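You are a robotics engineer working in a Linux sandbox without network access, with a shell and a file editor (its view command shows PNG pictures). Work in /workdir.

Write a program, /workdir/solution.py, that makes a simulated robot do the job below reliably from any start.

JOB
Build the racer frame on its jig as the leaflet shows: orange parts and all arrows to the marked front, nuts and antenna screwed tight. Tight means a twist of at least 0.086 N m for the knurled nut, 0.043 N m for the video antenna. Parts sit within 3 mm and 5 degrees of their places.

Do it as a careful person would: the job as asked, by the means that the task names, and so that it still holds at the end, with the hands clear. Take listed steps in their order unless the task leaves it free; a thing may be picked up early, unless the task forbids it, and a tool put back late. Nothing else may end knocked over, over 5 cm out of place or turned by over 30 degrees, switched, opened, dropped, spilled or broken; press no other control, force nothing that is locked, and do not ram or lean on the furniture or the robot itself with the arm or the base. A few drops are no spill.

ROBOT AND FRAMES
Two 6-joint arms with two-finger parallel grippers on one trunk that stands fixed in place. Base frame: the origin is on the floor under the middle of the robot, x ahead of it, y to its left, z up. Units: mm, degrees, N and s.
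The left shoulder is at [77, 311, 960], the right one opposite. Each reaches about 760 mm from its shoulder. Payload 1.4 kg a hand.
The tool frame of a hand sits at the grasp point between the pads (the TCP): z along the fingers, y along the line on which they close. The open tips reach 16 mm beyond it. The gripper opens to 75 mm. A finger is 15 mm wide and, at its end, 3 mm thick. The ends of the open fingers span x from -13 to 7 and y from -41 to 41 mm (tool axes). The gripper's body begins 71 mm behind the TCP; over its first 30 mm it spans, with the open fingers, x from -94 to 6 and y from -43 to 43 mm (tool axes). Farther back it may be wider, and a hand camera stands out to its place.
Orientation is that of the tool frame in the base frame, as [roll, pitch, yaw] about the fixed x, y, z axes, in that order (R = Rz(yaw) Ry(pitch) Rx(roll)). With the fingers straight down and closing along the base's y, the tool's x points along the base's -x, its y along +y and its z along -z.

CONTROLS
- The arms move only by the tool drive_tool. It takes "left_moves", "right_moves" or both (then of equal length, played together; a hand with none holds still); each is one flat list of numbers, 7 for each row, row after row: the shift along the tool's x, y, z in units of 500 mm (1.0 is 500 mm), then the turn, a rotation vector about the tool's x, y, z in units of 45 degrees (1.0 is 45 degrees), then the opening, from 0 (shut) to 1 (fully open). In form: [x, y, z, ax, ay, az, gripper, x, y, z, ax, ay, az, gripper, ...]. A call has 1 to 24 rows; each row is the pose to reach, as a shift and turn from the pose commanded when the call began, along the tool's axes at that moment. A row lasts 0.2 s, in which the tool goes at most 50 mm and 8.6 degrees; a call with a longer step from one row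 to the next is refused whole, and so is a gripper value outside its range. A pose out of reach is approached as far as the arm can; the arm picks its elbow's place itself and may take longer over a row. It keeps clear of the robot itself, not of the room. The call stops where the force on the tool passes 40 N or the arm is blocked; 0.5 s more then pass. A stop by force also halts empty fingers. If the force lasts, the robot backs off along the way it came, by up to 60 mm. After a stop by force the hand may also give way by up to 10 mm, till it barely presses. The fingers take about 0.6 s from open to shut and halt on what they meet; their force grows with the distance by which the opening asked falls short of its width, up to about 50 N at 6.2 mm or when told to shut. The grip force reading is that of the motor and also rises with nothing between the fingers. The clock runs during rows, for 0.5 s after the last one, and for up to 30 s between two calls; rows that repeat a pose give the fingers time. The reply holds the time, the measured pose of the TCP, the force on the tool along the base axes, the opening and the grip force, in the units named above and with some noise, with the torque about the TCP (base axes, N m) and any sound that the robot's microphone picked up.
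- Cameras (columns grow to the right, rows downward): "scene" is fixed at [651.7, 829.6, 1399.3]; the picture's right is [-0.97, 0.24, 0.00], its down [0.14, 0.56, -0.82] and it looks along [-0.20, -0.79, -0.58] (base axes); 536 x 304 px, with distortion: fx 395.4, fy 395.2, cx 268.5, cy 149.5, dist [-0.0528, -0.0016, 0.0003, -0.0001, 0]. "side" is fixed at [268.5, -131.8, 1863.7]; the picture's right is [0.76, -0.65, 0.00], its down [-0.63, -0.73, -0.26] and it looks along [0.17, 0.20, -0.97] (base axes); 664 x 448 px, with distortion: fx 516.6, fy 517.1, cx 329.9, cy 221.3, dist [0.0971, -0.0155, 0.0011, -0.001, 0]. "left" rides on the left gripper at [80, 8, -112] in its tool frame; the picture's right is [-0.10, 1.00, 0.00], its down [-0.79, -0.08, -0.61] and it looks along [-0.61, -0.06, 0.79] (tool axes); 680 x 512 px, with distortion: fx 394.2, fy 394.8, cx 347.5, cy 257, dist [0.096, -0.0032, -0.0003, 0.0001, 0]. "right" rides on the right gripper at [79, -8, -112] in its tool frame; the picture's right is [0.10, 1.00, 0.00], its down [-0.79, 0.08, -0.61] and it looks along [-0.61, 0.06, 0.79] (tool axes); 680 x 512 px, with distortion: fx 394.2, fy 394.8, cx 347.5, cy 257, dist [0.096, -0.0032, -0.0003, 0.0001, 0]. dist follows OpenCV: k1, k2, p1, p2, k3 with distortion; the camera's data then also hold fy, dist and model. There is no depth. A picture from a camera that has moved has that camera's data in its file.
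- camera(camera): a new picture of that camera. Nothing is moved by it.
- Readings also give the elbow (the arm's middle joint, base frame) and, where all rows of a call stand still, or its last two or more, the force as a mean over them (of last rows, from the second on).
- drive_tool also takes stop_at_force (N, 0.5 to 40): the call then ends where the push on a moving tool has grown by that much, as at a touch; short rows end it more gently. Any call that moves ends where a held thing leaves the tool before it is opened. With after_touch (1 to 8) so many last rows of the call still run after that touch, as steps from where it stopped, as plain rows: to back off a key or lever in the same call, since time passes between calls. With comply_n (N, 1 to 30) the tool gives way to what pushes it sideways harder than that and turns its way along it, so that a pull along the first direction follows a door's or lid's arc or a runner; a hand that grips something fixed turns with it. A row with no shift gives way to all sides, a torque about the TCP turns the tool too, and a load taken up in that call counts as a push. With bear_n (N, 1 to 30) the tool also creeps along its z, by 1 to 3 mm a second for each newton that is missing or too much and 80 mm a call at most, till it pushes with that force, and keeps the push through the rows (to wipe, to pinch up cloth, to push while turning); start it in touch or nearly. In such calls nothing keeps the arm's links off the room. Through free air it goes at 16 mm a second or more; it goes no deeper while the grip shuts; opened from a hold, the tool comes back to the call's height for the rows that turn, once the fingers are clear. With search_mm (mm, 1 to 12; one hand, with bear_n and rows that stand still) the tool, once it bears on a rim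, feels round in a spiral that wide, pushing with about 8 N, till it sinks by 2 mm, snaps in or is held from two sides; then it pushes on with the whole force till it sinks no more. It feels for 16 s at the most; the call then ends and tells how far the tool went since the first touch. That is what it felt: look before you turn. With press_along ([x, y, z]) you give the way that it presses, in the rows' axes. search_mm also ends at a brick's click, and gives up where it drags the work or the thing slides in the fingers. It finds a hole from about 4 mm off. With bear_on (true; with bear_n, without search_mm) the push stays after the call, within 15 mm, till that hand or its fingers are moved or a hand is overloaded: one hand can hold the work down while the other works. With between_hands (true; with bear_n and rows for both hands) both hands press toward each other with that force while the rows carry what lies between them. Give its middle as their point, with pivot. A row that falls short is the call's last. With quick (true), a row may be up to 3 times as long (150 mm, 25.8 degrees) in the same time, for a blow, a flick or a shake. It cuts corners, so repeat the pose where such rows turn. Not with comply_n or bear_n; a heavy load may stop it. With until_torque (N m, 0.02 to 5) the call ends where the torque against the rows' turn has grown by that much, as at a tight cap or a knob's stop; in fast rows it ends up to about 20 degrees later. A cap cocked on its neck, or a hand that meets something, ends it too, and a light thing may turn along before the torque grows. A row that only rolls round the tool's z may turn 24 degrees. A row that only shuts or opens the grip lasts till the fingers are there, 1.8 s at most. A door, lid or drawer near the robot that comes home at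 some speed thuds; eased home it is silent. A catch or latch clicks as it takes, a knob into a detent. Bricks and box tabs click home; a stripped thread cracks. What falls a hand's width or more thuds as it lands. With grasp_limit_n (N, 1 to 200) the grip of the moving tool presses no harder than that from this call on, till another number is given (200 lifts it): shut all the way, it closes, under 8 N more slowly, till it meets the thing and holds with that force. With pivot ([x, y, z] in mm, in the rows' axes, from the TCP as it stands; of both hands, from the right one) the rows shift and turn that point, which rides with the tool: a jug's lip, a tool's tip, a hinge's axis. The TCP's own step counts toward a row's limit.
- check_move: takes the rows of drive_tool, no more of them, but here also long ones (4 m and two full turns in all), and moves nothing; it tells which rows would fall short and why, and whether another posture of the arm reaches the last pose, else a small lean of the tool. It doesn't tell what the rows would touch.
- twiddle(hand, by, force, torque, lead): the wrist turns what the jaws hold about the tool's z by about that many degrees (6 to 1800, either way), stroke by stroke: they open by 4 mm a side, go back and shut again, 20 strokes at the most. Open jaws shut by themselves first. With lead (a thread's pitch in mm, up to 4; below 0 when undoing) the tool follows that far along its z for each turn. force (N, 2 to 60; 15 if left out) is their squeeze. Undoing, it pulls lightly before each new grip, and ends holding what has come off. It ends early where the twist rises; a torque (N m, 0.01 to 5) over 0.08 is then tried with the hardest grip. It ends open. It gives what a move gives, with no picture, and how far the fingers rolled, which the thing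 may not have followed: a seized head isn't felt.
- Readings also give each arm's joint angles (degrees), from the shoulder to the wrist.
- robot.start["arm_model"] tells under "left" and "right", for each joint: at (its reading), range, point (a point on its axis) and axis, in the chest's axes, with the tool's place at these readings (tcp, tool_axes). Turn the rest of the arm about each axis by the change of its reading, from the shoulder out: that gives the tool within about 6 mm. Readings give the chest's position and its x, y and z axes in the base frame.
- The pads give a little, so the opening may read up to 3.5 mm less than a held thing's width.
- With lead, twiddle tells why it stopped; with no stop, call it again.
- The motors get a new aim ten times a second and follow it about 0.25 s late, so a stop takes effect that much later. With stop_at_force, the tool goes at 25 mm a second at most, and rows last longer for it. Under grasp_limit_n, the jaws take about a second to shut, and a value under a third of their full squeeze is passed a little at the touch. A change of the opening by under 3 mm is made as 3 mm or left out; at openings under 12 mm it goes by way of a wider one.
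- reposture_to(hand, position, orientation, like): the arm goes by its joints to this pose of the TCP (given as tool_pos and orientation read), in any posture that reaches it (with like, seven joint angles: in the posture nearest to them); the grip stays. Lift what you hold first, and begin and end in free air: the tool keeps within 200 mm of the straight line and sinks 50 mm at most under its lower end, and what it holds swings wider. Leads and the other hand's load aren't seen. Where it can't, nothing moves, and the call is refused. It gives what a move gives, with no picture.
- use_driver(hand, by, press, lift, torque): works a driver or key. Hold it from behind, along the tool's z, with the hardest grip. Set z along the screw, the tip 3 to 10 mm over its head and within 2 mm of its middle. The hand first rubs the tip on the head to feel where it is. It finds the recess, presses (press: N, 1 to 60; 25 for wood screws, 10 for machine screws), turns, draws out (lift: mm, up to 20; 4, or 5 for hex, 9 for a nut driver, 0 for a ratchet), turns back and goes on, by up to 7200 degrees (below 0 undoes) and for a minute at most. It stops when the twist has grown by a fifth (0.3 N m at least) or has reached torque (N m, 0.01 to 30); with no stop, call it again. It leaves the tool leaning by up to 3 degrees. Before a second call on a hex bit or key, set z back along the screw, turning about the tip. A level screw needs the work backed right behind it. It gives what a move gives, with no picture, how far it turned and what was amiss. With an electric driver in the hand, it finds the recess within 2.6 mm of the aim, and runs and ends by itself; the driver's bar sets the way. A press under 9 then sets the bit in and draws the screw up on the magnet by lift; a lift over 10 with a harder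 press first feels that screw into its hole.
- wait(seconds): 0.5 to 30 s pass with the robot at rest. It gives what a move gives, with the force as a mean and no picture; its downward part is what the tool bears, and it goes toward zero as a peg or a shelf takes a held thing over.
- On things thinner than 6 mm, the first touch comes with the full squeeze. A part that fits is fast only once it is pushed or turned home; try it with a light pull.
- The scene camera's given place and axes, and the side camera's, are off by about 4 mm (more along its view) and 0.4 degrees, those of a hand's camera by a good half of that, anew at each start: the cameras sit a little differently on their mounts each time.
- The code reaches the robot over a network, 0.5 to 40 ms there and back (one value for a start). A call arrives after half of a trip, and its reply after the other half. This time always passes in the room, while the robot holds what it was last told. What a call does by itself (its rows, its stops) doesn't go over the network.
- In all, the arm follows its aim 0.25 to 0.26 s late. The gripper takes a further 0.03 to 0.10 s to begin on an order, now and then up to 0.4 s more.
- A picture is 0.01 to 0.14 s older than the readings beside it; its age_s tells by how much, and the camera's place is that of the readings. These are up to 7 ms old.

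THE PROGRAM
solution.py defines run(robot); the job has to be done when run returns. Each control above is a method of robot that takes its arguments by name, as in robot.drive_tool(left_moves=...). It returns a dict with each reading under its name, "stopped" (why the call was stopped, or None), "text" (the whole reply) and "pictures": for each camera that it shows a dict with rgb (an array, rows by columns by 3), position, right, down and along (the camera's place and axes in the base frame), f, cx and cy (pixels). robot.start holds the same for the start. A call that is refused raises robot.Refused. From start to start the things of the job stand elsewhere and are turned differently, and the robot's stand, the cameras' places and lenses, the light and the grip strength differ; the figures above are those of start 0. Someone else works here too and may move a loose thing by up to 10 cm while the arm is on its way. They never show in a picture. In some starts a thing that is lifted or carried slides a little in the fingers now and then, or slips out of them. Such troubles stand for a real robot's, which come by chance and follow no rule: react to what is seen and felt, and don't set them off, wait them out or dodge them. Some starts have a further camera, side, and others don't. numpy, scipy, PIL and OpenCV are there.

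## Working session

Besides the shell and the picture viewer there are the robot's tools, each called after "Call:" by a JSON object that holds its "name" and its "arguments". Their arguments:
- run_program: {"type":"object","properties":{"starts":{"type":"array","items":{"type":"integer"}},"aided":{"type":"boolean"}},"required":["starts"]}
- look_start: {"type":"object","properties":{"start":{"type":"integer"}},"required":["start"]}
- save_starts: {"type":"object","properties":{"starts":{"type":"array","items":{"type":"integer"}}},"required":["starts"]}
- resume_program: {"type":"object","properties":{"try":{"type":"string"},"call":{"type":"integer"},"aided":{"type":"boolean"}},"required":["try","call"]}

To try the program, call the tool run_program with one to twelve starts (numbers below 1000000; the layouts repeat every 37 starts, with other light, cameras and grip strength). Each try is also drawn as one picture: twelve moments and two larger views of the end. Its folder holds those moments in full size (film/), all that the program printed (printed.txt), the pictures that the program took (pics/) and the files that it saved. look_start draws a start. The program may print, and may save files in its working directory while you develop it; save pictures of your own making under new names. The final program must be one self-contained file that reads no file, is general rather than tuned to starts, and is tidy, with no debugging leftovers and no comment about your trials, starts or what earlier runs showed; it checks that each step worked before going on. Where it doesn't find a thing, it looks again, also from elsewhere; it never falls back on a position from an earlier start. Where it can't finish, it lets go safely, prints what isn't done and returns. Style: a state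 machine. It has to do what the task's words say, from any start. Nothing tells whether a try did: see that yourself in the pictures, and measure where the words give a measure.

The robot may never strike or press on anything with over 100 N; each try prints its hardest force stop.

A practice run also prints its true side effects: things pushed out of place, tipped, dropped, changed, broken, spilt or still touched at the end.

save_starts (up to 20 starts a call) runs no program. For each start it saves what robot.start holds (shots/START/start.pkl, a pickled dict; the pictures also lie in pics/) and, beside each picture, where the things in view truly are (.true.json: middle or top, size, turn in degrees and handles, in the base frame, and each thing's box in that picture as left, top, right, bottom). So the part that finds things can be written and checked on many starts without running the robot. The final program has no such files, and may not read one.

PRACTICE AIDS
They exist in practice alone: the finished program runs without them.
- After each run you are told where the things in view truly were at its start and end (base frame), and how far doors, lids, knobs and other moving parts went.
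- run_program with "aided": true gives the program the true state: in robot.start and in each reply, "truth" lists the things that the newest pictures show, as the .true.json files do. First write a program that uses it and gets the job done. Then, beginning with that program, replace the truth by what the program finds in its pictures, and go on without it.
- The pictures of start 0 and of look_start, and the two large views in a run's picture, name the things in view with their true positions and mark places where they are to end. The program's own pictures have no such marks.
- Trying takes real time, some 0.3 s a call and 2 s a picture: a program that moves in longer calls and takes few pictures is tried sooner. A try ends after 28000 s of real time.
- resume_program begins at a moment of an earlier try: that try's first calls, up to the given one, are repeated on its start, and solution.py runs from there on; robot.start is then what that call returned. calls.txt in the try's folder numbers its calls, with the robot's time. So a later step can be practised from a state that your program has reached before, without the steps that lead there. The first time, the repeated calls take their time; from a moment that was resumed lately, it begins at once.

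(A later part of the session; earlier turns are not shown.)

Call:
{"name": "run_program", "arguments": {"starts": [223,261,300,338,376,418,456,498,542,581,620,665], "aided": false}}

```text
start 223: the program ran to its end; ended at 1431 s after 853 calls; force stops 0; side effects: none; picture: runs/034_start223/film.png
truly, at the start (base frame, mm): orange motor arm middle [362.0, 162.0, 769.0], turned -90.0 degrees; orange motor arm middle [490.0, 162.0, 769.0], turned -90.0 degrees; blue motor arm middle [426.0, 162.0, 769.0], turned -90.0 degrees; blue motor arm middle [554.0, 162.0, 769.0], turned -90.0 degrees; arm clamp middle [543.0, -238.0, 750.0], turned -90.0 degrees; speed controller middle [453.0, -238.0, 752.0], turned 0.0 degrees; flight controller middle [453.0, -314.0, 752.0], turned -90.0 degrees; camera cage middle [498.0, -439.0, 745.0], turned 173.0 degrees; tail mount middle [347.0, -399.0, 760.0], turned 30.0 degrees; top plate middle [543.0, -342.0, 751.0], turned -90.0 degrees; knurled nut middle [343.0, 6.0, 746.0], turned -90.0 degrees; knurled nut middle [332.0, -33.0, 746.0], turned -58.0 degrees; knurled nut middle [325.0, -121.0, 746.0], turned 19.0 degrees; knurled nut middle [343.0, -156.0, 746.0], turned -90.0 degrees; video antenna middle [453.0, -375.0, 768.0], turned -90.0 degrees; bottom plate middle [488.0, -75.0, 781.0], turned -90.0 degrees
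truly, at the end (base frame, mm): orange motor arm middle [436.0, -126.0, 781.0], turned -135.0 degrees; orange motor arm middle [437.0, -23.0, 781.0], turned 134.0 degrees; blue motor arm middle [539.0, -24.0, 781.0], turned 46.0 degrees; blue motor arm middle [539.0, -126.0, 781.0], turned -45.0 degrees; arm clamp middle [488.0, -75.0, 767.0], turned -90.0 degrees; speed controller middle [487.0, -75.0, 772.0], turned -90.0 degrees; flight controller middle [487.0, -75.0, 780.0], turned -90.0 degrees; camera cage middle [440.0, -75.0, 777.0], turned -90.0 degrees; tail mount middle [534.0, -75.0, 781.0], turned -90.0 degrees; top plate middle [487.0, -75.0, 794.0], turned -90.0 degrees; knurled nut middle [516.0, -47.0, 799.0], turned -143.0 degrees; knurled nut middle [460.0, -47.0, 799.0], turned -152.0 degrees; knurled nut middle [460.0, -103.0, 799.0], turned -50.0 degrees; knurled nut middle [516.0, -103.0, 799.0], turned -167.0 degrees; video antenna middle [549.0, -75.0, 821.0], turned 1.0 degrees; power plug middle [540.0, 466.0, 736.0], turned -90.0 degrees

start 261: the program ran to its end; ended at 1785 s after 1126 calls; force stops 0; side effects: none; picture: runs/034_start261/film.png
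truly, at the start (base frame, mm): orange motor arm middle [462.0, 162.0, 769.0], turned -90.0 degrees; orange motor arm middle [590.0, 162.0, 769.0], turned -90.0 degrees; blue motor arm middle [526.0, 162.0, 769.0], turned -90.0 degrees; blue motor arm middle [654.0, 162.0, 769.0], turned -90.0 degrees; arm clamp middle [643.0, -238.0, 750.0], turned -90.0 degrees; speed controller middle [553.0, -238.0, 752.0], turned 0.0 degrees; flight controller middle [553.0, -314.0, 752.0], turned -90.0 degrees; camera cage middle [394.0, -241.0, 751.0], turned -152.0 degrees; tail mount middle [380.0, -330.0, 749.0], turned -115.0 degrees; top plate middle [643.0, -342.0, 751.0], turned -90.0 degrees; knurled nut middle [443.0, 6.0, 746.0], turned -90.0 degrees; knurled nut middle [438.0, -33.0, 746.0], turned 6.0 degrees; knurled nut middle [443.0, -102.0, 746.0], turned -90.0 degrees; knurled nut middle [426.0, -170.0, 746.0], turned -123.0 degrees; video antenna middle [553.0, -375.0, 768.0], turned -90.0 degrees; frame building board middle [558.0, -75.0, 745.0], turned -90.0 degrees
truly, at the end (base frame, mm): orange motor arm middle [538.0, -127.0, 781.0], turned -133.0 degrees; orange motor arm middle [537.0, -23.0, 781.0], turned 134.0 degrees; blue motor arm middle [640.0, -25.0, 781.0], turned 44.0 degrees; blue motor arm middle [639.0, -127.0, 781.0], turned -45.0 degrees; arm clamp middle [588.0, -75.0, 767.0], turned -90.0 degrees; speed controller middle [588.0, -75.0, 772.0], turned -90.0 degrees; flight controller middle [589.0, -75.0, 780.0], turned -90.0 degrees; camera cage middle [541.0, -75.0, 777.0], turned -90.0 degrees; tail mount middle [634.0, -75.0, 781.0], turned -90.0 degrees; top plate middle [588.0, -75.0, 794.0], turned -90.0 degrees; knurled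 nut middle [560.0, -47.0, 799.0], turned -39.0 degrees; knurled nut middle [616.0, -47.0, 799.0], turned -25.0 degrees; knurled nut middle [616.0, -103.0, 799.0], turned -86.0 degrees; knurled nut middle [560.0, -103.0, 799.0], turned -78.0 degrees; video antenna middle [649.0, -75.0, 821.0], turned 14.0 degrees

start 300: the program ran to its end; ended at 1632 s after 1045 calls; force stops 0; side effects: none; picture: runs/034_start300/film.png
truly, at the start (base frame, mm): orange motor arm middle [362.0, 262.0, 769.0], turned -90.0 degrees; orange motor arm middle [490.0, 262.0, 769.0], turned -90.0 degrees; blue motor arm middle [426.0, 262.0, 769.0], turned -90.0 degrees; blue motor arm middle [554.0, 262.0, 769.0], turned -90.0 degrees; arm clamp middle [543.0, -138.0, 750.0], turned -90.0 degrees; speed controller middle [453.0, -138.0, 752.0], turned 0.0 degrees; flight controller middle [453.0, -214.0, 752.0], turned -90.0 degrees; camera cage middle [364.0, -144.0, 756.0], turned 106.0 degrees; tail mount middle [332.0, -294.0, 760.0], turned -127.0 degrees; top plate middle [543.0, -242.0, 751.0], turned -90.0 degrees; knurled nut middle [343.0, 106.0, 746.0], turned -90.0 degrees; knurled nut middle [362.0, 49.0, 746.0], turned -36.0 degrees; knurled nut middle [343.0, -2.0, 746.0], turned -90.0 degrees; knurled nut middle [343.0, -56.0, 746.0], turned -90.0 degrees; video antenna middle [453.0, -275.0, 768.0], turned -90.0 degrees; bottom plate middle [488.0, 25.0, 781.0], turned -90.0 degrees
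truly, at the end (base frame, mm): orange motor arm middle [437.0, -26.0, 781.0], turned -135.0 degrees; orange motor arm middle [438.0, 77.0, 781.0], turned 134.0 degrees; blue motor arm middle [539.0, 76.0, 781.0], turned 45.0 degrees; blue motor arm middle [539.0, -26.0, 781.0], turned -44.0 degrees; arm clamp middle [488.0, 25.0, 767.0], turned -90.0 degrees; speed controller middle [488.0, 25.0, 772.0], turned -90.0 degrees; flight controller middle [488.0, 25.0, 780.0], turned -91.0 degrees; camera cage middle [440.0, 26.0, 777.0], turned -90.0 degrees; tail mount middle [534.0, 25.0, 781.0], turned -90.0 degrees; top plate middle [488.0, 25.0, 794.0], turned -90.0 degrees; knurled nut middle [460.0, 53.0, 799.0], turned -97.0 degrees; knurled nut middle [516.0, 53.0, 799.0], turned 18.0 degrees; knurled nut middle [516.0, -3.0, 799.0], turned -152.0 degrees; knurled nut middle [460.0, -3.0, 799.0], turned 152.0 degrees; video antenna middle [549.0, 25.0, 821.0], turned 29.0 degrees; power plug middle [540.0, 566.0, 736.0], turned -90.0 degrees

start 338: the program ran to its end; ended at 1855 s after 1244 calls; force stops 0; side effects: none; picture: runs/034_start338/film.png
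truly, at the start (base frame, mm): orange motor arm middle [412.0, 162.0, 769.0], turned -90.0 degrees; orange motor arm middle [540.0, 162.0, 769.0], turned -90.0 degrees; blue motor arm middle [476.0, 162.0, 769.0], turned -90.0 degrees; blue motor arm middle [604.0, 162.0, 769.0], turned -90.0 degrees; arm clamp middle [593.0, -238.0, 750.0], turned -90.0 degrees; speed controller middle [503.0, -238.0, 752.0], turned 0.0 degrees; flight controller middle [503.0, -314.0, 752.0], turned -90.0 degrees; camera cage middle [333.0, -227.0, 745.0], turned 78.0 degrees; tail mount middle [329.0, -399.0, 749.0], turned -32.0 degrees; top plate middle [593.0, -342.0, 751.0], turned -90.0 degrees; knurled nut middle [374.0, 0.0, 746.0], turned -122.0 degrees; knurled nut middle [387.0, -55.0, 746.0], turned 118.0 degrees; knurled nut middle [377.0, -122.0, 746.0], turned 168.0 degrees; knurled nut middle [393.0, -156.0, 746.0], turned -90.0 degrees; video antenna middle [503.0, -375.0, 768.0], turned -90.0 degrees; bottom plate middle [538.0, -75.0, 781.0], turned -90.0 degrees
truly, at the end (base frame, mm): orange motor arm middle [488.0, -127.0, 781.0], turned -134.0 degrees; orange motor arm middle [487.0, -23.0, 781.0], turned 134.0 degrees; blue motor arm middle [590.0, -23.0, 781.0], turned 45.0 degrees; blue motor arm middle [589.0, -126.0, 781.0], turned -45.0 degrees; arm clamp middle [538.0, -75.0, 767.0], turned -90.0 degrees; speed controller middle [538.0, -75.0, 772.0], turned -90.0 degrees; flight controller middle [539.0, -75.0, 780.0], turned -90.0 degrees; camera cage middle [491.0, -74.0, 777.0], turned -90.0 degrees; tail mount middle [585.0, -75.0, 781.0], turned -90.0 degrees; top plate middle [538.0, -74.0, 794.0], turned -90.0 degrees; knurled nut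 middle [510.0, -47.0, 799.0], turned -131.0 degrees; knurled nut middle [566.0, -47.0, 799.0], turned 107.0 degrees; knurled nut middle [510.0, -103.0, 799.0], turned 133.0 degrees; knurled nut middle [566.0, -103.0, 799.0], turned -111.0 degrees; video antenna middle [599.0, -75.0, 821.0], turned 15.0 degrees; power plug middle [590.0, 466.0, 736.0], turned -90.0 degrees

start 376: the program ran to its end; ended at 1832 s after 1194 calls; force stops 0; side effects: none; picture: runs/034_start376/film.png
truly, at the start (base frame, mm): orange motor arm middle [412.0, 112.0, 769.0], turned -90.0 degrees; orange motor arm middle [540.0, 112.0, 769.0], turned -90.0 degrees; blue motor arm middle [476.0, 112.0, 769.0], turned -90.0 degrees; blue motor arm middle [604.0, 112.0, 769.0], turned -90.0 degrees; arm clamp middle [593.0, -288.0, 750.0], turned -90.0 degrees; speed controller middle [503.0, -288.0, 752.0], turned 0.0 degrees; flight controller middle [503.0, -364.0, 752.0], turned -90.0 degrees; camera cage middle [434.0, -482.0, 747.0], turned 85.0 degrees; tail mount middle [326.0, -309.0, 753.0], turned 96.0 degrees; top plate middle [593.0, -392.0, 751.0], turned -90.0 degrees; knurled nut middle [393.0, -44.0, 746.0], turned -90.0 degrees; knurled nut middle [393.0, -98.0, 746.0], turned -90.0 degrees; knurled nut middle [403.0, -145.0, 746.0], turned -96.0 degrees; knurled nut middle [384.0, -212.0, 746.0], turned 158.0 degrees; video antenna middle [510.0, -420.0, 749.0], turned -156.0 degrees; power plug middle [590.0, 416.0, 736.0], turned -90.0 degrees
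truly, at the end (base frame, mm): orange motor arm middle [488.0, -176.0, 781.0], turned -134.0 degrees; orange motor arm middle [487.0, -73.0, 781.0], turned 135.0 degrees; blue motor arm middle [590.0, -73.0, 781.0], turned 45.0 degrees; blue motor arm middle [588.0, -177.0, 781.0], turned -46.0 degrees; arm clamp middle [538.0, -124.0, 767.0], turned -90.0 degrees; speed controller middle [538.0, -125.0, 772.0], turned -90.0 degrees; flight controller middle [538.0, -125.0, 780.0], turned -90.0 degrees; camera cage middle [491.0, -124.0, 777.0], turned -90.0 degrees; tail mount middle [584.0, -125.0, 781.0], turned -90.0 degrees; top plate middle [538.0, -124.0, 794.0], turned -90.0 degrees; knurled nut middle [510.0, -97.0, 799.0], turned -116.0 degrees; knurled nut middle [566.0, -153.0, 799.0], turned -52.0 degrees; knurled nut middle [566.0, -97.0, 799.0], turned -176.0 degrees; knurled nut middle [510.0, -153.0, 799.0], turned 166.0 degrees; video antenna middle [599.0, -125.0, 821.0], turned -166.0 degrees; power plug middle [590.0, 416.0, 736.0], turned -90.0 degrees

start 418: the program ran to its end; ended at 1943 s after 1211 calls; force stops 0; side effects: none; picture: runs/034_start418/film.png
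truly, at the start (base frame, mm): orange motor arm middle [462.0, 262.0, 769.0], turned -90.0 degrees; orange motor arm middle [590.0, 262.0, 769.0], turned -90.0 degrees; blue motor arm middle [526.0, 262.0, 769.0], turned -90.0 degrees; blue motor arm middle [654.0, 262.0, 769.0], turned -90.0 degrees; arm clamp middle [643.0, -138.0, 750.0], turned -90.0 degrees; speed controller middle [553.0, -138.0, 752.0], turned 0.0 degrees; flight controller middle [553.0, -214.0, 752.0], turned -90.0 degrees; camera cage middle [393.0, -133.0, 751.0], turned -164.0 degrees; tail mount middle [485.0, -319.0, 760.0], turned -36.0 degrees; top plate middle [643.0, -242.0, 751.0], turned -90.0 degrees; knurled nut middle [425.0, 102.0, 746.0], turned 13.0 degrees; knurled nut middle [438.0, 67.0, 746.0], turned -2.0 degrees; knurled nut middle [443.0, -2.0, 746.0], turned -90.0 degrees; knurled nut middle [430.0, -43.0, 746.0], turned -67.0 degrees; video antenna middle [553.0, -275.0, 768.0], turned -90.0 degrees
truly, at the end (base frame, mm): orange motor arm middle [537.0, -26.0, 781.0], turned -134.0 degrees; orange motor arm middle [538.0, 77.0, 781.0], turned 133.0 degrees; blue motor arm middle [639.0, 76.0, 781.0], turned 46.0 degrees; blue motor arm middle [639.0, -27.0, 781.0], turned -46.0 degrees; arm clamp middle [588.0, 26.0, 767.0], turned -90.0 degrees; speed controller middle [588.0, 25.0, 772.0], turned -90.0 degrees; flight controller middle [588.0, 25.0, 780.0], turned -90.0 degrees; camera cage middle [540.0, 26.0, 777.0], turned -90.0 degrees; tail mount middle [634.0, 25.0, 781.0], turned -90.0 degrees; top plate middle [588.0, 26.0, 794.0], turned -90.0 degrees; knurled nut middle [560.0, 53.0, 799.0], turned -49.0 degrees; knurled nut middle [616.0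, 53.0, 799.0], turned -39.0 degrees; knurled nut middle [616.0, -3.0, 799.0], turned -125.0 degrees; knurled nut middle [560.0, -3.0, 799.0], turned -75.0 degrees; video antenna middle [649.0, 25.0, 821.0], turned -105.0 degrees
Not done: setting the orange motor arm quite straight

start 456: the program ran to its end; ended at 1758 s after 1125 calls; force stops 0; side effects: none; picture: runs/034_start456/film.png
truly, at the start (base frame, mm): orange motor arm middle [362.0, 262.0, 769.0], turned -90.0 degrees; orange motor arm middle [490.0, 262.0, 769.0], turned -90.0 degrees; blue motor arm middle [426.0, 262.0, 769.0], turned -90.0 degrees; blue motor arm middle [554.0, 262.0, 769.0], turned -90.0 degrees; arm clamp middle [543.0, -138.0, 750.0], turned -90.0 degrees; speed controller middle [453.0, -138.0, 752.0], turned 0.0 degrees; flight controller middle [453.0, -214.0, 752.0], turned -90.0 degrees; camera cage middle [371.0, -122.0, 756.0], turned -95.0 degrees; tail mount middle [361.0, -223.0, 760.0], turned -130.0 degrees; top plate middle [543.0, -242.0, 751.0], turned -90.0 degrees; knurled nut middle [343.0, 106.0, 746.0], turned -90.0 degrees; knurled nut middle [343.0, 52.0, 746.0], turned -90.0 degrees; knurled nut middle [358.0, 9.0, 746.0], turned 148.0 degrees; knurled nut middle [343.0, -56.0, 746.0], turned -90.0 degrees; video antenna middle [448.0, -291.0, 749.0], turned -2.0 degrees; bottom plate middle [488.0, 25.0, 781.0], turned -90.0 degrees
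truly, at the end (base frame, mm): orange motor arm middle [437.0, -27.0, 781.0], turned -134.0 degrees; orange motor arm middle [437.0, 77.0, 781.0], turned 134.0 degrees; blue motor arm middle [539.0, 77.0, 781.0], turned 45.0 degrees; blue motor arm middle [539.0, -25.0, 781.0], turned -44.0 degrees; arm clamp middle [488.0, 25.0, 767.0], turned -90.0 degrees; flight controller middle [487.0, 26.0, 780.0], turned -90.0 degrees; camera cage middle [440.0, 26.0, 777.0], turned -90.0 degrees; tail mount middle [534.0, 26.0, 781.0], turned -90.0 degrees; top plate middle [487.0, 26.0, 794.0], turned -90.0 degrees; knurled nut middle [460.0, -3.0, 799.0], turned -145.0 degrees; knurled nut middle [460.0, 53.0, 799.0], turned -46.0 degrees; knurled nut middle [516.0, 53.0, 799.0], turned -96.0 degrees; knurled nut middle [516.0, -3.0, 799.0], turned -129.0 degrees; video antenna middle [548.0, 26.0, 821.0], turned -75.0 degrees; power plug middle [540.0, 566.0, 736.0], turned -90.0 degrees; video plug middle [582.0, 600.0, 736.0], turned -90.0 degrees
Not done: setting the orange motor arm quite straight

start 498: the program ran to its end; ended at 1441 s after 902 calls; force stops 0; side effects: none; picture: runs/034_start498/film.png
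truly, at the start (base frame, mm): orange motor arm middle [362.0, 112.0, 769.0], turned -90.0 degrees; orange motor arm middle [490.0, 112.0, 769.0], turned -90.0 degrees; blue motor arm middle [426.0, 112.0, 769.0], turned -90.0 degrees; blue motor arm middle [554.0, 112.0, 769.0], turned -90.0 degrees; arm clamp middle [543.0, -288.0, 750.0], turned -90.0 degrees; speed controller middle [453.0, -288.0, 752.0], turned 0.0 degrees; flight controller middle [453.0, -364.0, 752.0], turned -90.0 degrees; camera cage middle [458.0, -203.0, 756.0], turned -180.0 degrees; tail mount middle [287.0, -297.0, 751.0], turned 19.0 degrees; top plate middle [543.0, -392.0, 751.0], turned -90.0 degrees; knurled nut middle [353.0, -37.0, 746.0], turned 116.0 degrees; knurled nut middle [343.0, -98.0, 746.0], turned -90.0 degrees; knurled nut middle [343.0, -152.0, 746.0], turned -90.0 degrees; knurled nut middle [343.0, -206.0, 746.0], turned -90.0 degrees; video antenna middle [435.0, -439.0, 748.0], turned 176.0 degrees; power plug middle [540.0, 416.0, 736.0], turned -90.0 degrees
truly, at the end (base frame, mm): orange motor arm middle [437.0, -177.0, 781.0], turned -135.0 degrees; orange motor arm middle [437.0, -74.0, 781.0], turned 135.0 degrees; blue motor arm middle [539.0, -74.0, 781.0], turned 46.0 degrees; blue motor arm middle [539.0, -177.0, 781.0], turned -46.0 degrees; arm clamp middle [489.0, -125.0, 767.0], turned -90.0 degrees; speed controller middle [489.0, -126.0, 772.0], turned -90.0 degrees; flight controller middle [489.0, -126.0, 780.0], turned -90.0 degrees; camera cage middle [441.0, -125.0, 777.0], turned -90.0 degrees; tail mount middle [534.0, -125.0, 781.0], turned -90.0 degrees; top plate middle [488.0, -125.0, 794.0], turned -90.0 degrees; knurled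 nut middle [460.0, -97.0, 799.0], turned 69.0 degrees; knurled nut middle [516.0, -97.0, 799.0], turned -157.0 degrees; knurled nut middle [516.0, -153.0, 799.0], turned -176.0 degrees; knurled nut middle [460.0, -153.0, 799.0], turned -101.0 degrees; video antenna middle [549.0, -125.0, 821.0], turned -104.0 degrees; power plug middle [540.0, 416.0, 736.0], turned -90.0 degrees

start 542: the program ran to its end; ended at 1359 s after 803 calls; force stops 0; side effects: none; picture: runs/034_start542/film.png
truly, at the start (base frame, mm): orange motor arm middle [312.0, 262.0, 769.0], turned -90.0 degrees; orange motor arm middle [440.0, 262.0, 769.0], turned -90.0 degrees; blue motor arm middle [376.0, 262.0, 769.0], turned -90.0 degrees; blue motor arm middle [504.0, 262.0, 769.0], turned -90.0 degrees; arm clamp middle [493.0, -138.0, 750.0], turned -90.0 degrees; speed controller middle [403.0, -138.0, 752.0], turned 0.0 degrees; flight controller middle [403.0, -214.0, 752.0], turned -90.0 degrees; camera cage middle [300.0, -138.0, 756.0], turned 152.0 degrees; tail mount middle [290.0, -306.0, 760.0], turned -143.0 degrees; top plate middle [493.0, -242.0, 751.0], turned -90.0 degrees; knurled nut middle [293.0, 106.0, 746.0], turned -90.0 degrees; knurled nut middle [293.0, 52.0, 746.0], turned -90.0 degrees; knurled nut middle [305.0, -11.0, 746.0], turned -124.0 degrees; knurled nut middle [293.0, -56.0, 746.0], turned -90.0 degrees; video antenna middle [390.0, -257.0, 749.0], turned 27.0 degrees; bottom plate middle [438.0, 25.0, 781.0], turned -90.0 degrees
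truly, at the end (base frame, mm): orange motor arm middle [386.0, -25.0, 781.0], turned -137.0 degrees; orange motor arm middle [386.0, 76.0, 781.0], turned 135.0 degrees; blue motor arm middle [488.0, 77.0, 781.0], turned 47.0 degrees; blue motor arm middle [489.0, -27.0, 781.0], turned -46.0 degrees; arm clamp middle [438.0, 25.0, 767.0], turned -90.0 degrees; speed controller middle [438.0, 25.0, 772.0], turned -90.0 degrees; flight controller middle [437.0, 25.0, 780.0], turned -90.0 degrees; camera cage middle [299.0, -137.0, 756.0], turned 152.0 degrees; tail mount middle [484.0, 25.0, 781.0], turned -91.0 degrees; top plate middle [493.0, -242.0, 751.0], turned -90.0 degrees; knurled nut middle [293.0, 106.0, 746.0], turned -90.0 degrees; knurled nut middle [293.0, 52.0, 746.0], turned -90.0 degrees; knurled nut middle [305.0, -11.0, 746.0], turned -124.0 degrees; knurled nut middle [293.0, -56.0, 746.0], turned -90.0 degrees; video antenna middle [389.0, -255.0, 749.0], turned 102.0 degrees; power plug middle [490.0, 566.0, 736.0], turned -90.0 degrees
Not done: camera cage, top plate, knurled nut, knurled nut, knurled nut, knurled nut, video antenna

start 581: the program ran to its end; ended at 1760 s after 1179 calls; force stops 0; side effects: none; picture: runs/034_start581/film.png
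truly, at the start (base frame, mm): orange motor arm middle [462.0, 112.0, 769.0], turned -90.0 degrees; orange motor arm middle [590.0, 112.0, 769.0], turned -90.0 degrees; blue motor arm middle [526.0, 112.0, 769.0], turned -90.0 degrees; blue motor arm middle [654.0, 112.0, 769.0], turned -90.0 degrees; arm clamp middle [643.0, -288.0, 750.0], turned -90.0 degrees; speed controller middle [553.0, -288.0, 752.0], turned 0.0 degrees; flight controller middle [553.0, -364.0, 752.0], turned -90.0 degrees; camera cage middle [411.0, -267.0, 756.0], turned -161.0 degrees; tail mount middle [477.0, -425.0, 760.0], turned -30.0 degrees; top plate middle [643.0, -392.0, 751.0], turned -90.0 degrees; knurled nut middle [443.0, -44.0, 746.0], turned -90.0 degrees; knurled nut middle [461.0, -102.0, 746.0], turned -116.0 degrees; knurled nut middle [443.0, -152.0, 746.0], turned -90.0 degrees; knurled nut middle [443.0, -206.0, 746.0], turned -90.0 degrees; video antenna middle [553.0, -425.0, 768.0], turned -90.0 degrees; power plug middle [640.0, 416.0, 736.0], turned -90.0 degrees
truly, at the end (base frame, mm): orange motor arm middle [537.0, -176.0, 781.0], turned -135.0 degrees; orange motor arm middle [537.0, -73.0, 781.0], turned 134.0 degrees; blue motor arm middle [639.0, -74.0, 781.0], turned 45.0 degrees; blue motor arm middle [639.0, -177.0, 781.0], turned -46.0 degrees; arm clamp middle [588.0, -125.0, 767.0], turned -90.0 degrees; speed controller middle [588.0, -125.0, 772.0], turned -90.0 degrees; flight controller middle [588.0, -125.0, 780.0], turned -90.0 degrees; camera cage middle [540.0, -125.0, 777.0], turned -90.0 degrees; tail mount middle [634.0, -125.0, 781.0], turned -90.0 degrees; top plate middle [588.0, -125.0, 794.0], turned -90.0 degrees; knurled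 nut middle [560.0, -97.0, 799.0], turned 178.0 degrees; knurled nut middle [616.0, -97.0, 799.0], turned -127.0 degrees; knurled nut middle [616.0, -153.0, 799.0], turned -133.0 degrees; knurled nut middle [560.0, -153.0, 799.0], turned -149.0 degrees; video antenna middle [649.0, -125.0, 821.0], turned -45.0 degrees; power plug middle [640.0, 416.0, 736.0], turned -90.0 degrees

start 620: the program ran to its end; ended at 1792 s after 1073 calls; force stops 0; side effects: none; picture: runs/034_start620/film.png
truly, at the start (base frame, mm): orange motor arm middle [412.0, 262.0, 769.0], turned -90.0 degrees; orange motor arm middle [540.0, 262.0, 769.0], turned -90.0 degrees; blue motor arm middle [476.0, 262.0, 769.0], turned -90.0 degrees; blue motor arm middle [604.0, 262.0, 769.0], turned -90.0 degrees; arm clamp middle [593.0, -138.0, 750.0], turned -90.0 degrees; speed controller middle [503.0, -138.0, 752.0], turned 0.0 degrees; flight controller middle [503.0, -214.0, 752.0], turned -90.0 degrees; camera cage middle [358.0, -131.0, 756.0], turned 130.0 degrees; tail mount middle [414.0, -233.0, 760.0], turned 6.0 degrees; top plate middle [593.0, -242.0, 751.0], turned -90.0 degrees; knurled nut middle [393.0, 106.0, 746.0], turned -90.0 degrees; knurled nut middle [393.0, 52.0, 746.0], turned -90.0 degrees; knurled nut middle [376.0, 7.0, 746.0], turned 113.0 degrees; knurled nut middle [393.0, -56.0, 746.0], turned -90.0 degrees; video antenna middle [487.0, -258.0, 749.0], turned 166.0 degrees; power plug middle [590.0, 566.0, 736.0], turned -90.0 degrees
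truly, at the end (base frame, mm): orange motor arm middle [487.0, -26.0, 781.0], turned -136.0 degrees; orange motor arm middle [488.0, 77.0, 781.0], turned 133.0 degrees; blue motor arm middle [590.0, 76.0, 781.0], turned 44.0 degrees; blue motor arm middle [589.0, -26.0, 781.0], turned -45.0 degrees; arm clamp middle [538.0, 25.0, 767.0], turned -90.0 degrees; speed controller middle [538.0, 25.0, 772.0], turned -90.0 degrees; flight controller middle [538.0, 25.0, 780.0], turned -90.0 degrees; camera cage middle [490.0, 25.0, 777.0], turned -90.0 degrees; tail mount middle [584.0, 25.0, 781.0], turned -90.0 degrees; top plate middle [538.0, 25.0, 794.0], turned -90.0 degrees; knurled nut middle [510.0, 53.0, 799.0], turned -48.0 degrees; knurled nut middle [566.0, 53.0, 799.0], turned -39.0 degrees; knurled nut middle [510.0, -3.0, 799.0], turned -13.0 degrees; knurled nut middle [566.0, -3.0, 799.0], turned -162.0 degrees; video antenna middle [599.0, 25.0, 821.0], turned -150.0 degrees; power plug middle [590.0, 566.0, 736.0], turned -90.0 degrees

start 665: the program ran to its end; ended at 1252 s after 1044 calls; force stops 0; side effects: none; picture: runs/034_start665/film.png
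truly, at the start (base frame, mm): orange motor arm middle [412.0, 212.0, 769.0], turned -90.0 degrees; orange motor arm middle [540.0, 212.0, 769.0], turned -90.0 degrees; blue motor arm middle [476.0, 212.0, 769.0], turned -90.0 degrees; blue motor arm middle [604.0, 212.0, 769.0], turned -90.0 degrees; arm clamp middle [593.0, -188.0, 750.0], turned -90.0 degrees; speed controller middle [503.0, -188.0, 752.0], turned 0.0 degrees; flight controller middle [503.0, -264.0, 752.0], turned -90.0 degrees; camera cage middle [519.0, 87.0, 756.0], turned -73.0 degrees; tail mount middle [439.0, -115.0, 760.0], turned 91.0 degrees; top plate middle [593.0, -292.0, 751.0], turned -90.0 degrees; knurled nut middle [383.0, 36.0, 746.0], turned -28.0 degrees; knurled nut middle [393.0, 2.0, 746.0], turned -90.0 degrees; knurled nut middle [376.0, -47.0, 746.0], turned -105.0 degrees; knurled nut middle [393.0, -106.0, 746.0], turned -90.0 degrees; video antenna middle [503.0, -325.0, 768.0], turned -90.0 degrees; bottom plate middle [538.0, -25.0, 781.0], turned -90.0 degrees
truly, at the end (base frame, mm): orange motor arm middle [478.0, -81.0, 782.0], turned -131.0 degrees; orange motor arm middle [474.0, 24.0, 782.0], turned 135.0 degrees; blue motor arm middle [578.0, 25.0, 782.0], turned 44.0 degrees; blue motor arm middle [581.0, -76.0, 782.0], turned -41.0 degrees; arm clamp middle [418.0, -207.0, 742.0], turned -15.0 degrees; speed controller middle [503.0, -188.0, 752.0], turned 0.0 degrees; flight controller middle [503.0, -264.0, 752.0], turned -90.0 degrees; camera cage middle [519.0, 87.0, 756.0], turned -73.0 degrees; tail mount middle [429.0, -115.0, 760.0], turned 91.0 degrees; top plate middle [593.0, -292.0, 751.0], turned -90.0 degrees; knurled nut middle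 [383.0, 36.0, 746.0], turned -28.0 degrees; knurled nut middle [393.0, 2.0, 746.0], turned -90.0 degrees; knurled nut middle [376.0, -47.0, 746.0], turned -105.0 degrees; knurled nut middle [393.0, -106.0, 746.0], turned -90.0 degrees; video antenna middle [503.0, -325.0, 768.0], turned -90.0 degrees
Not done: arm clamp, speed controller, flight controller, tail mount, camera cage, top plate, knurled nut, knurled nut, knurled nut, knurled nut, video antenna
```

```bash
cd /workdir; cmp solution.py old/final_034.py && echo same; wc -l solution.py; ls runs | tail -15; nproc; for s in 542 665; do echo == $s; cat runs/034_start$s/printed.txt; wc -l runs/034_start$s/calls.txt; ls runs/034_start$s/pics | wc -l; done
```

```text
same
2810 solution.py
031_start148
032_start148
033_start148
034_start223
034_start261
034_start300
034_start338
034_start376
034_start418
034_start456
034_start498
034_start542
034_start581
034_start620
034_start665
2
== 542
Not done: camera cage, top plate, knurled nut, knurled nut, knurled nut, knurled nut, video antenna
803 runs/034_start542/calls.txt
582
== 665
Not done: arm clamp, speed controller, flight controller, tail mount, camera cage, top plate, knurled nut, knurled nut, knurled nut, knurled nut, video antenna
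1044 runs/034_start665/calls.txt
864
```

View /workdir/runs/034_start542/film.png

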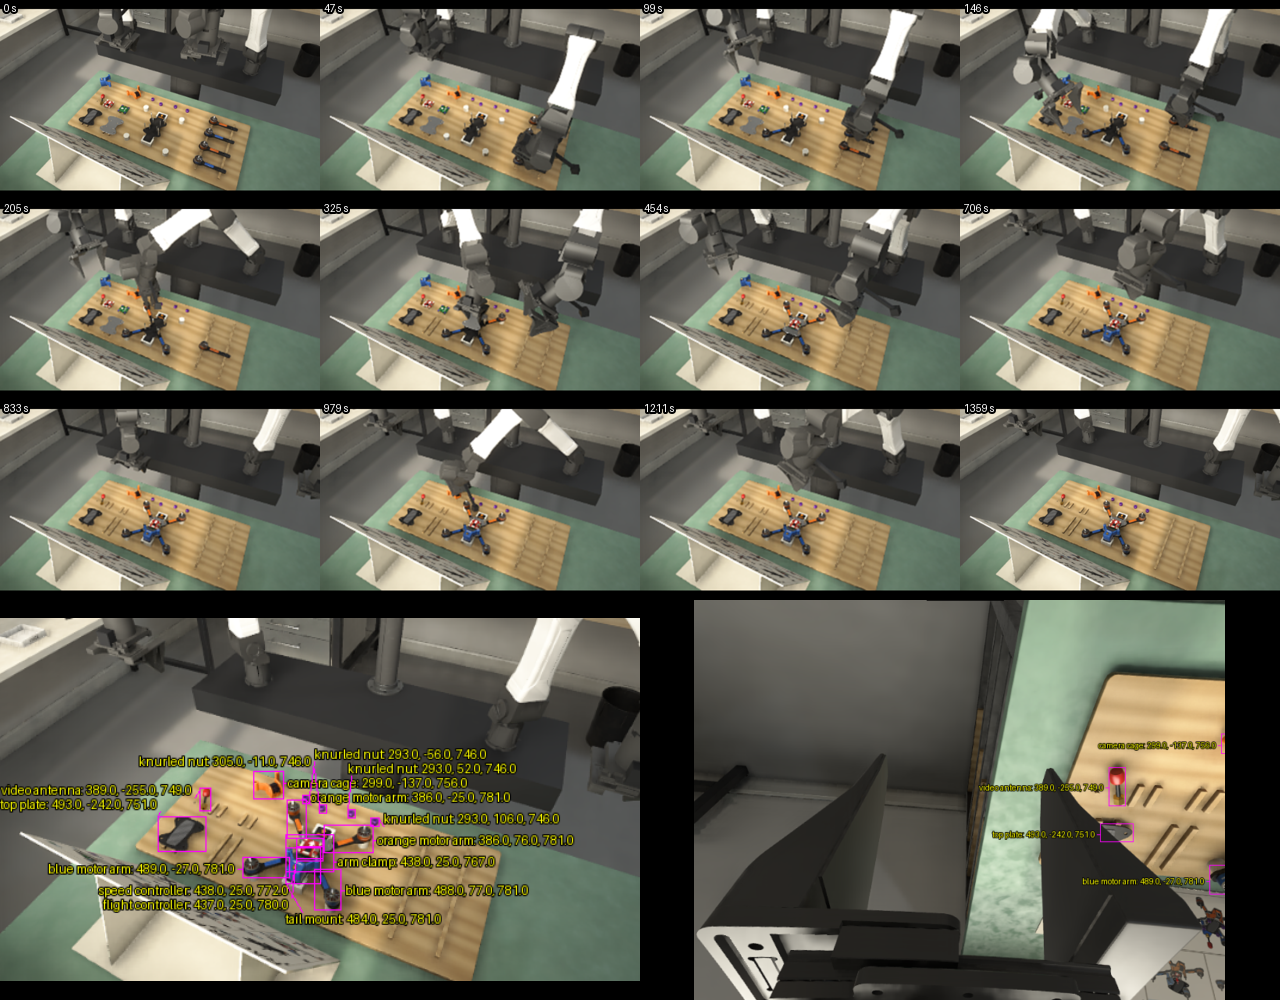

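View /workdir/runs/034_start665/film.png

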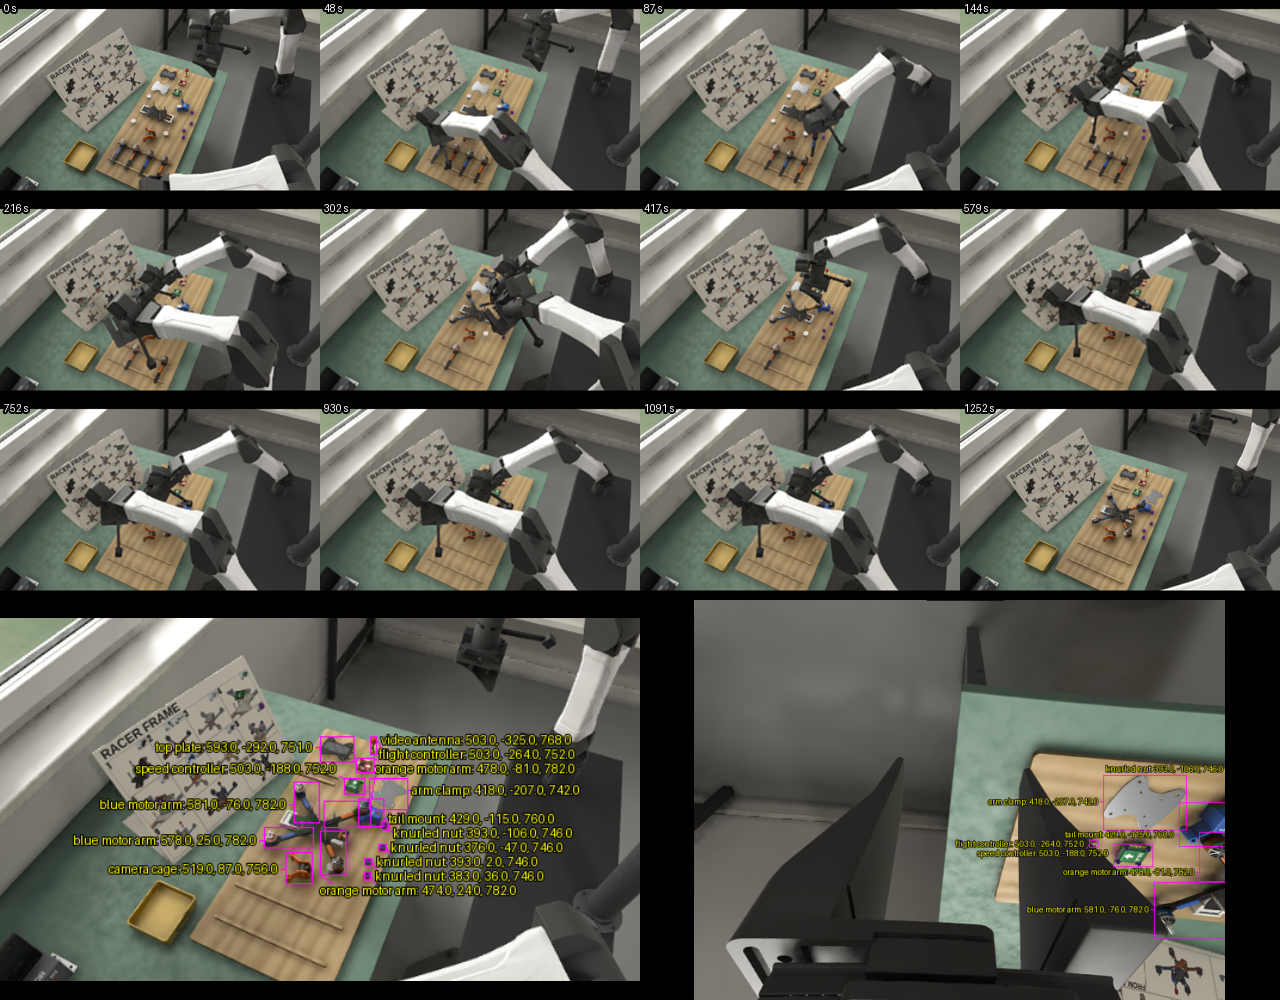

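```bash
cd /workdir; for d in runs/034_start*; do f=$(ls $d/pics/*.png | head -1); l=$(ls $d/pics/*.png | tail -1); echo $d calls $(wc -l < $d/calls.txt) pics $(ls $d/pics/*.png | wc -l) first $(stat -c %y $f | cut -c12-19) last $(stat -c %y $l | cut -c12-19) film $(stat -c %y $d/film.png | cut -c12-19) "$(tail -1 $d/calls.txt | cut -c1-60)"; done; ls -la runs/034_start542 | head; sed -n 1,5p runs/034_start542/calls.txt | cut -c1-250; ls -la --time-style=full-iso runs | tail -32 | cut -c30-; wc -l src/*.py
```

```text
runs/034_start223 calls 853 pics 308 first 00:00:00 last 00:00:00 film 00:00:00 853 1430.5 s drive_tool
runs/034_start261 calls 1126 pics 357 first 00:00:00 last 00:00:00 film 00:00:00 1126 1784.6 s drive_tool
runs/034_start300 calls 1045 pics 344 first 00:00:00 last 00:00:00 film 00:00:00 1045 1632.2 s drive_tool
runs/034_start338 calls 1244 pics 396 first 00:00:00 last 00:00:00 film 00:00:00 1244 1855.2 s drive_tool
runs/034_start376 calls 1194 pics 387 first 00:00:00 last 00:00:00 film 00:00:00 1194 1831.7 s drive_tool
runs/034_start418 calls 1211 pics 352 first 00:00:00 last 00:00:00 film 00:00:00 1211 1943.1 s drive_tool
runs/034_start456 calls 1125 pics 362 first 00:00:00 last 00:00:00 film 00:00:00 1125 1757.6 s drive_tool
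runs/034_start498 calls 902 pics 317 first 00:00:00 last 00:00:00 film 00:00:00 902 1441.5 s drive_tool
runs/034_start542 calls 803 pics 291 first 00:00:00 last 00:00:00 film 00:00:00 803 1358.7 s drive_tool
runs/034_start581 calls 1179 pics 402 first 00:00:00 last 00:00:00 film 00:00:00 1179 1760.4 s drive_tool
runs/034_start620 calls 1073 pics 341 first 00:00:00 last 00:00:00 film 00:00:00 1073 1792.3 s drive_tool
runs/034_start665 calls 1044 pics 432 first 00:00:00 last 00:00:00 film 00:00:00 1044 1252.1 s drive_tool
total 1584
drwxr-xr-x   4 agent agent    4096 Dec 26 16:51 .
drwxr-xr-x 112 agent agent    4096 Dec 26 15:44 ..
-rw-r--r--   1 agent agent   17280 Jan  1  1970 calls.txt
drwxr-xr-x   2 agent agent    4096 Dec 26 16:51 film
-rw-r--r--   1 agent agent 1422328 Jan  1  1970 film.png
drwxr-xr-x   2 agent agent   20480 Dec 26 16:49 pics
-rw-r--r--   1 agent agent     100 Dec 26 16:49 printed.txt
-rw-r--r--   1 agent agent  132665 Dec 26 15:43 solution.py
1 6.7 s drive_tool
2 9.1 s drive_tool
3 9.1 s camera
4 14.5 s drive_tool
5 14.5 s camera
480 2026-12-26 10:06:40.227790703 +0000 028_start139
480 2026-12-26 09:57:08.335816386 +0000 028_start141
480 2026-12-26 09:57:09.195816348 +0000 028_start143
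480 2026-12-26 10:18:36.795758523 +0000 028_start144
480 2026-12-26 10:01:00.295805969 +0000 028_start146
480 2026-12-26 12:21:37.607427059 +0000 030_start134
480 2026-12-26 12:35:02.939390892 +0000 030_start144
480 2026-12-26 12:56:03.643334276 +0000 030_start148
480 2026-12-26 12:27:56.991410021 +0000 030_start151
480 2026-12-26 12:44:12.915366194 +0000 030_start155
480 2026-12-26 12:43:29.775368131 +0000 030_start157
480 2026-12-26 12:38:58.427380317 +0000 030_start158
480 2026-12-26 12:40:55.679375051 +0000 030_start164
480 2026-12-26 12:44:29.007365471 +0000 030_start168
480 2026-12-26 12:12:22.179452003 +0000 030_start169
480 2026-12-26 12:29:16.095406469 +0000 030_start179
480 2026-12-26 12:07:15.751465764 +0000 030_start182
096 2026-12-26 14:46:10.639037563 +0000 031_start148
096 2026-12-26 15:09:48.214973901 +0000 032_start148
096 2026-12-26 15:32:26.114912919 +0000 033_start148
096 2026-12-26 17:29:34.002597305 +0000 034_start223
096 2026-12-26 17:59:50.110515745 +0000 034_start261
096 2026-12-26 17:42:12.102563259 +0000 034_start300
096 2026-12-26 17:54:25.454530325 +0000 034_start338
096 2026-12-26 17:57:29.070522079 +0000 034_start376
096 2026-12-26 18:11:56.770483112 +0000 034_start418
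096 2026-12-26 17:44:41.522556549 +0000 034_start456
096 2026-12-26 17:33:16.814587298 +0000 034_start498
096 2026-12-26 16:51:36.786699572 +0000 034_start542
096 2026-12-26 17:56:35.906524467 +0000 034_start581
096 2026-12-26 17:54:38.306529748 +0000 034_start620
096 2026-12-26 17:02:56.214669060 +0000 034_start665
   334 src/10_geom.py
   202 src/20_models.py
   322 src/30_vision.py
   379 src/40_arm.py
   123 src/50_kinds.py
   411 src/60_world.py
   378 src/70_plan.py
   471 src/75_skills.py
   232 src/80_job.py
  2852 total
```

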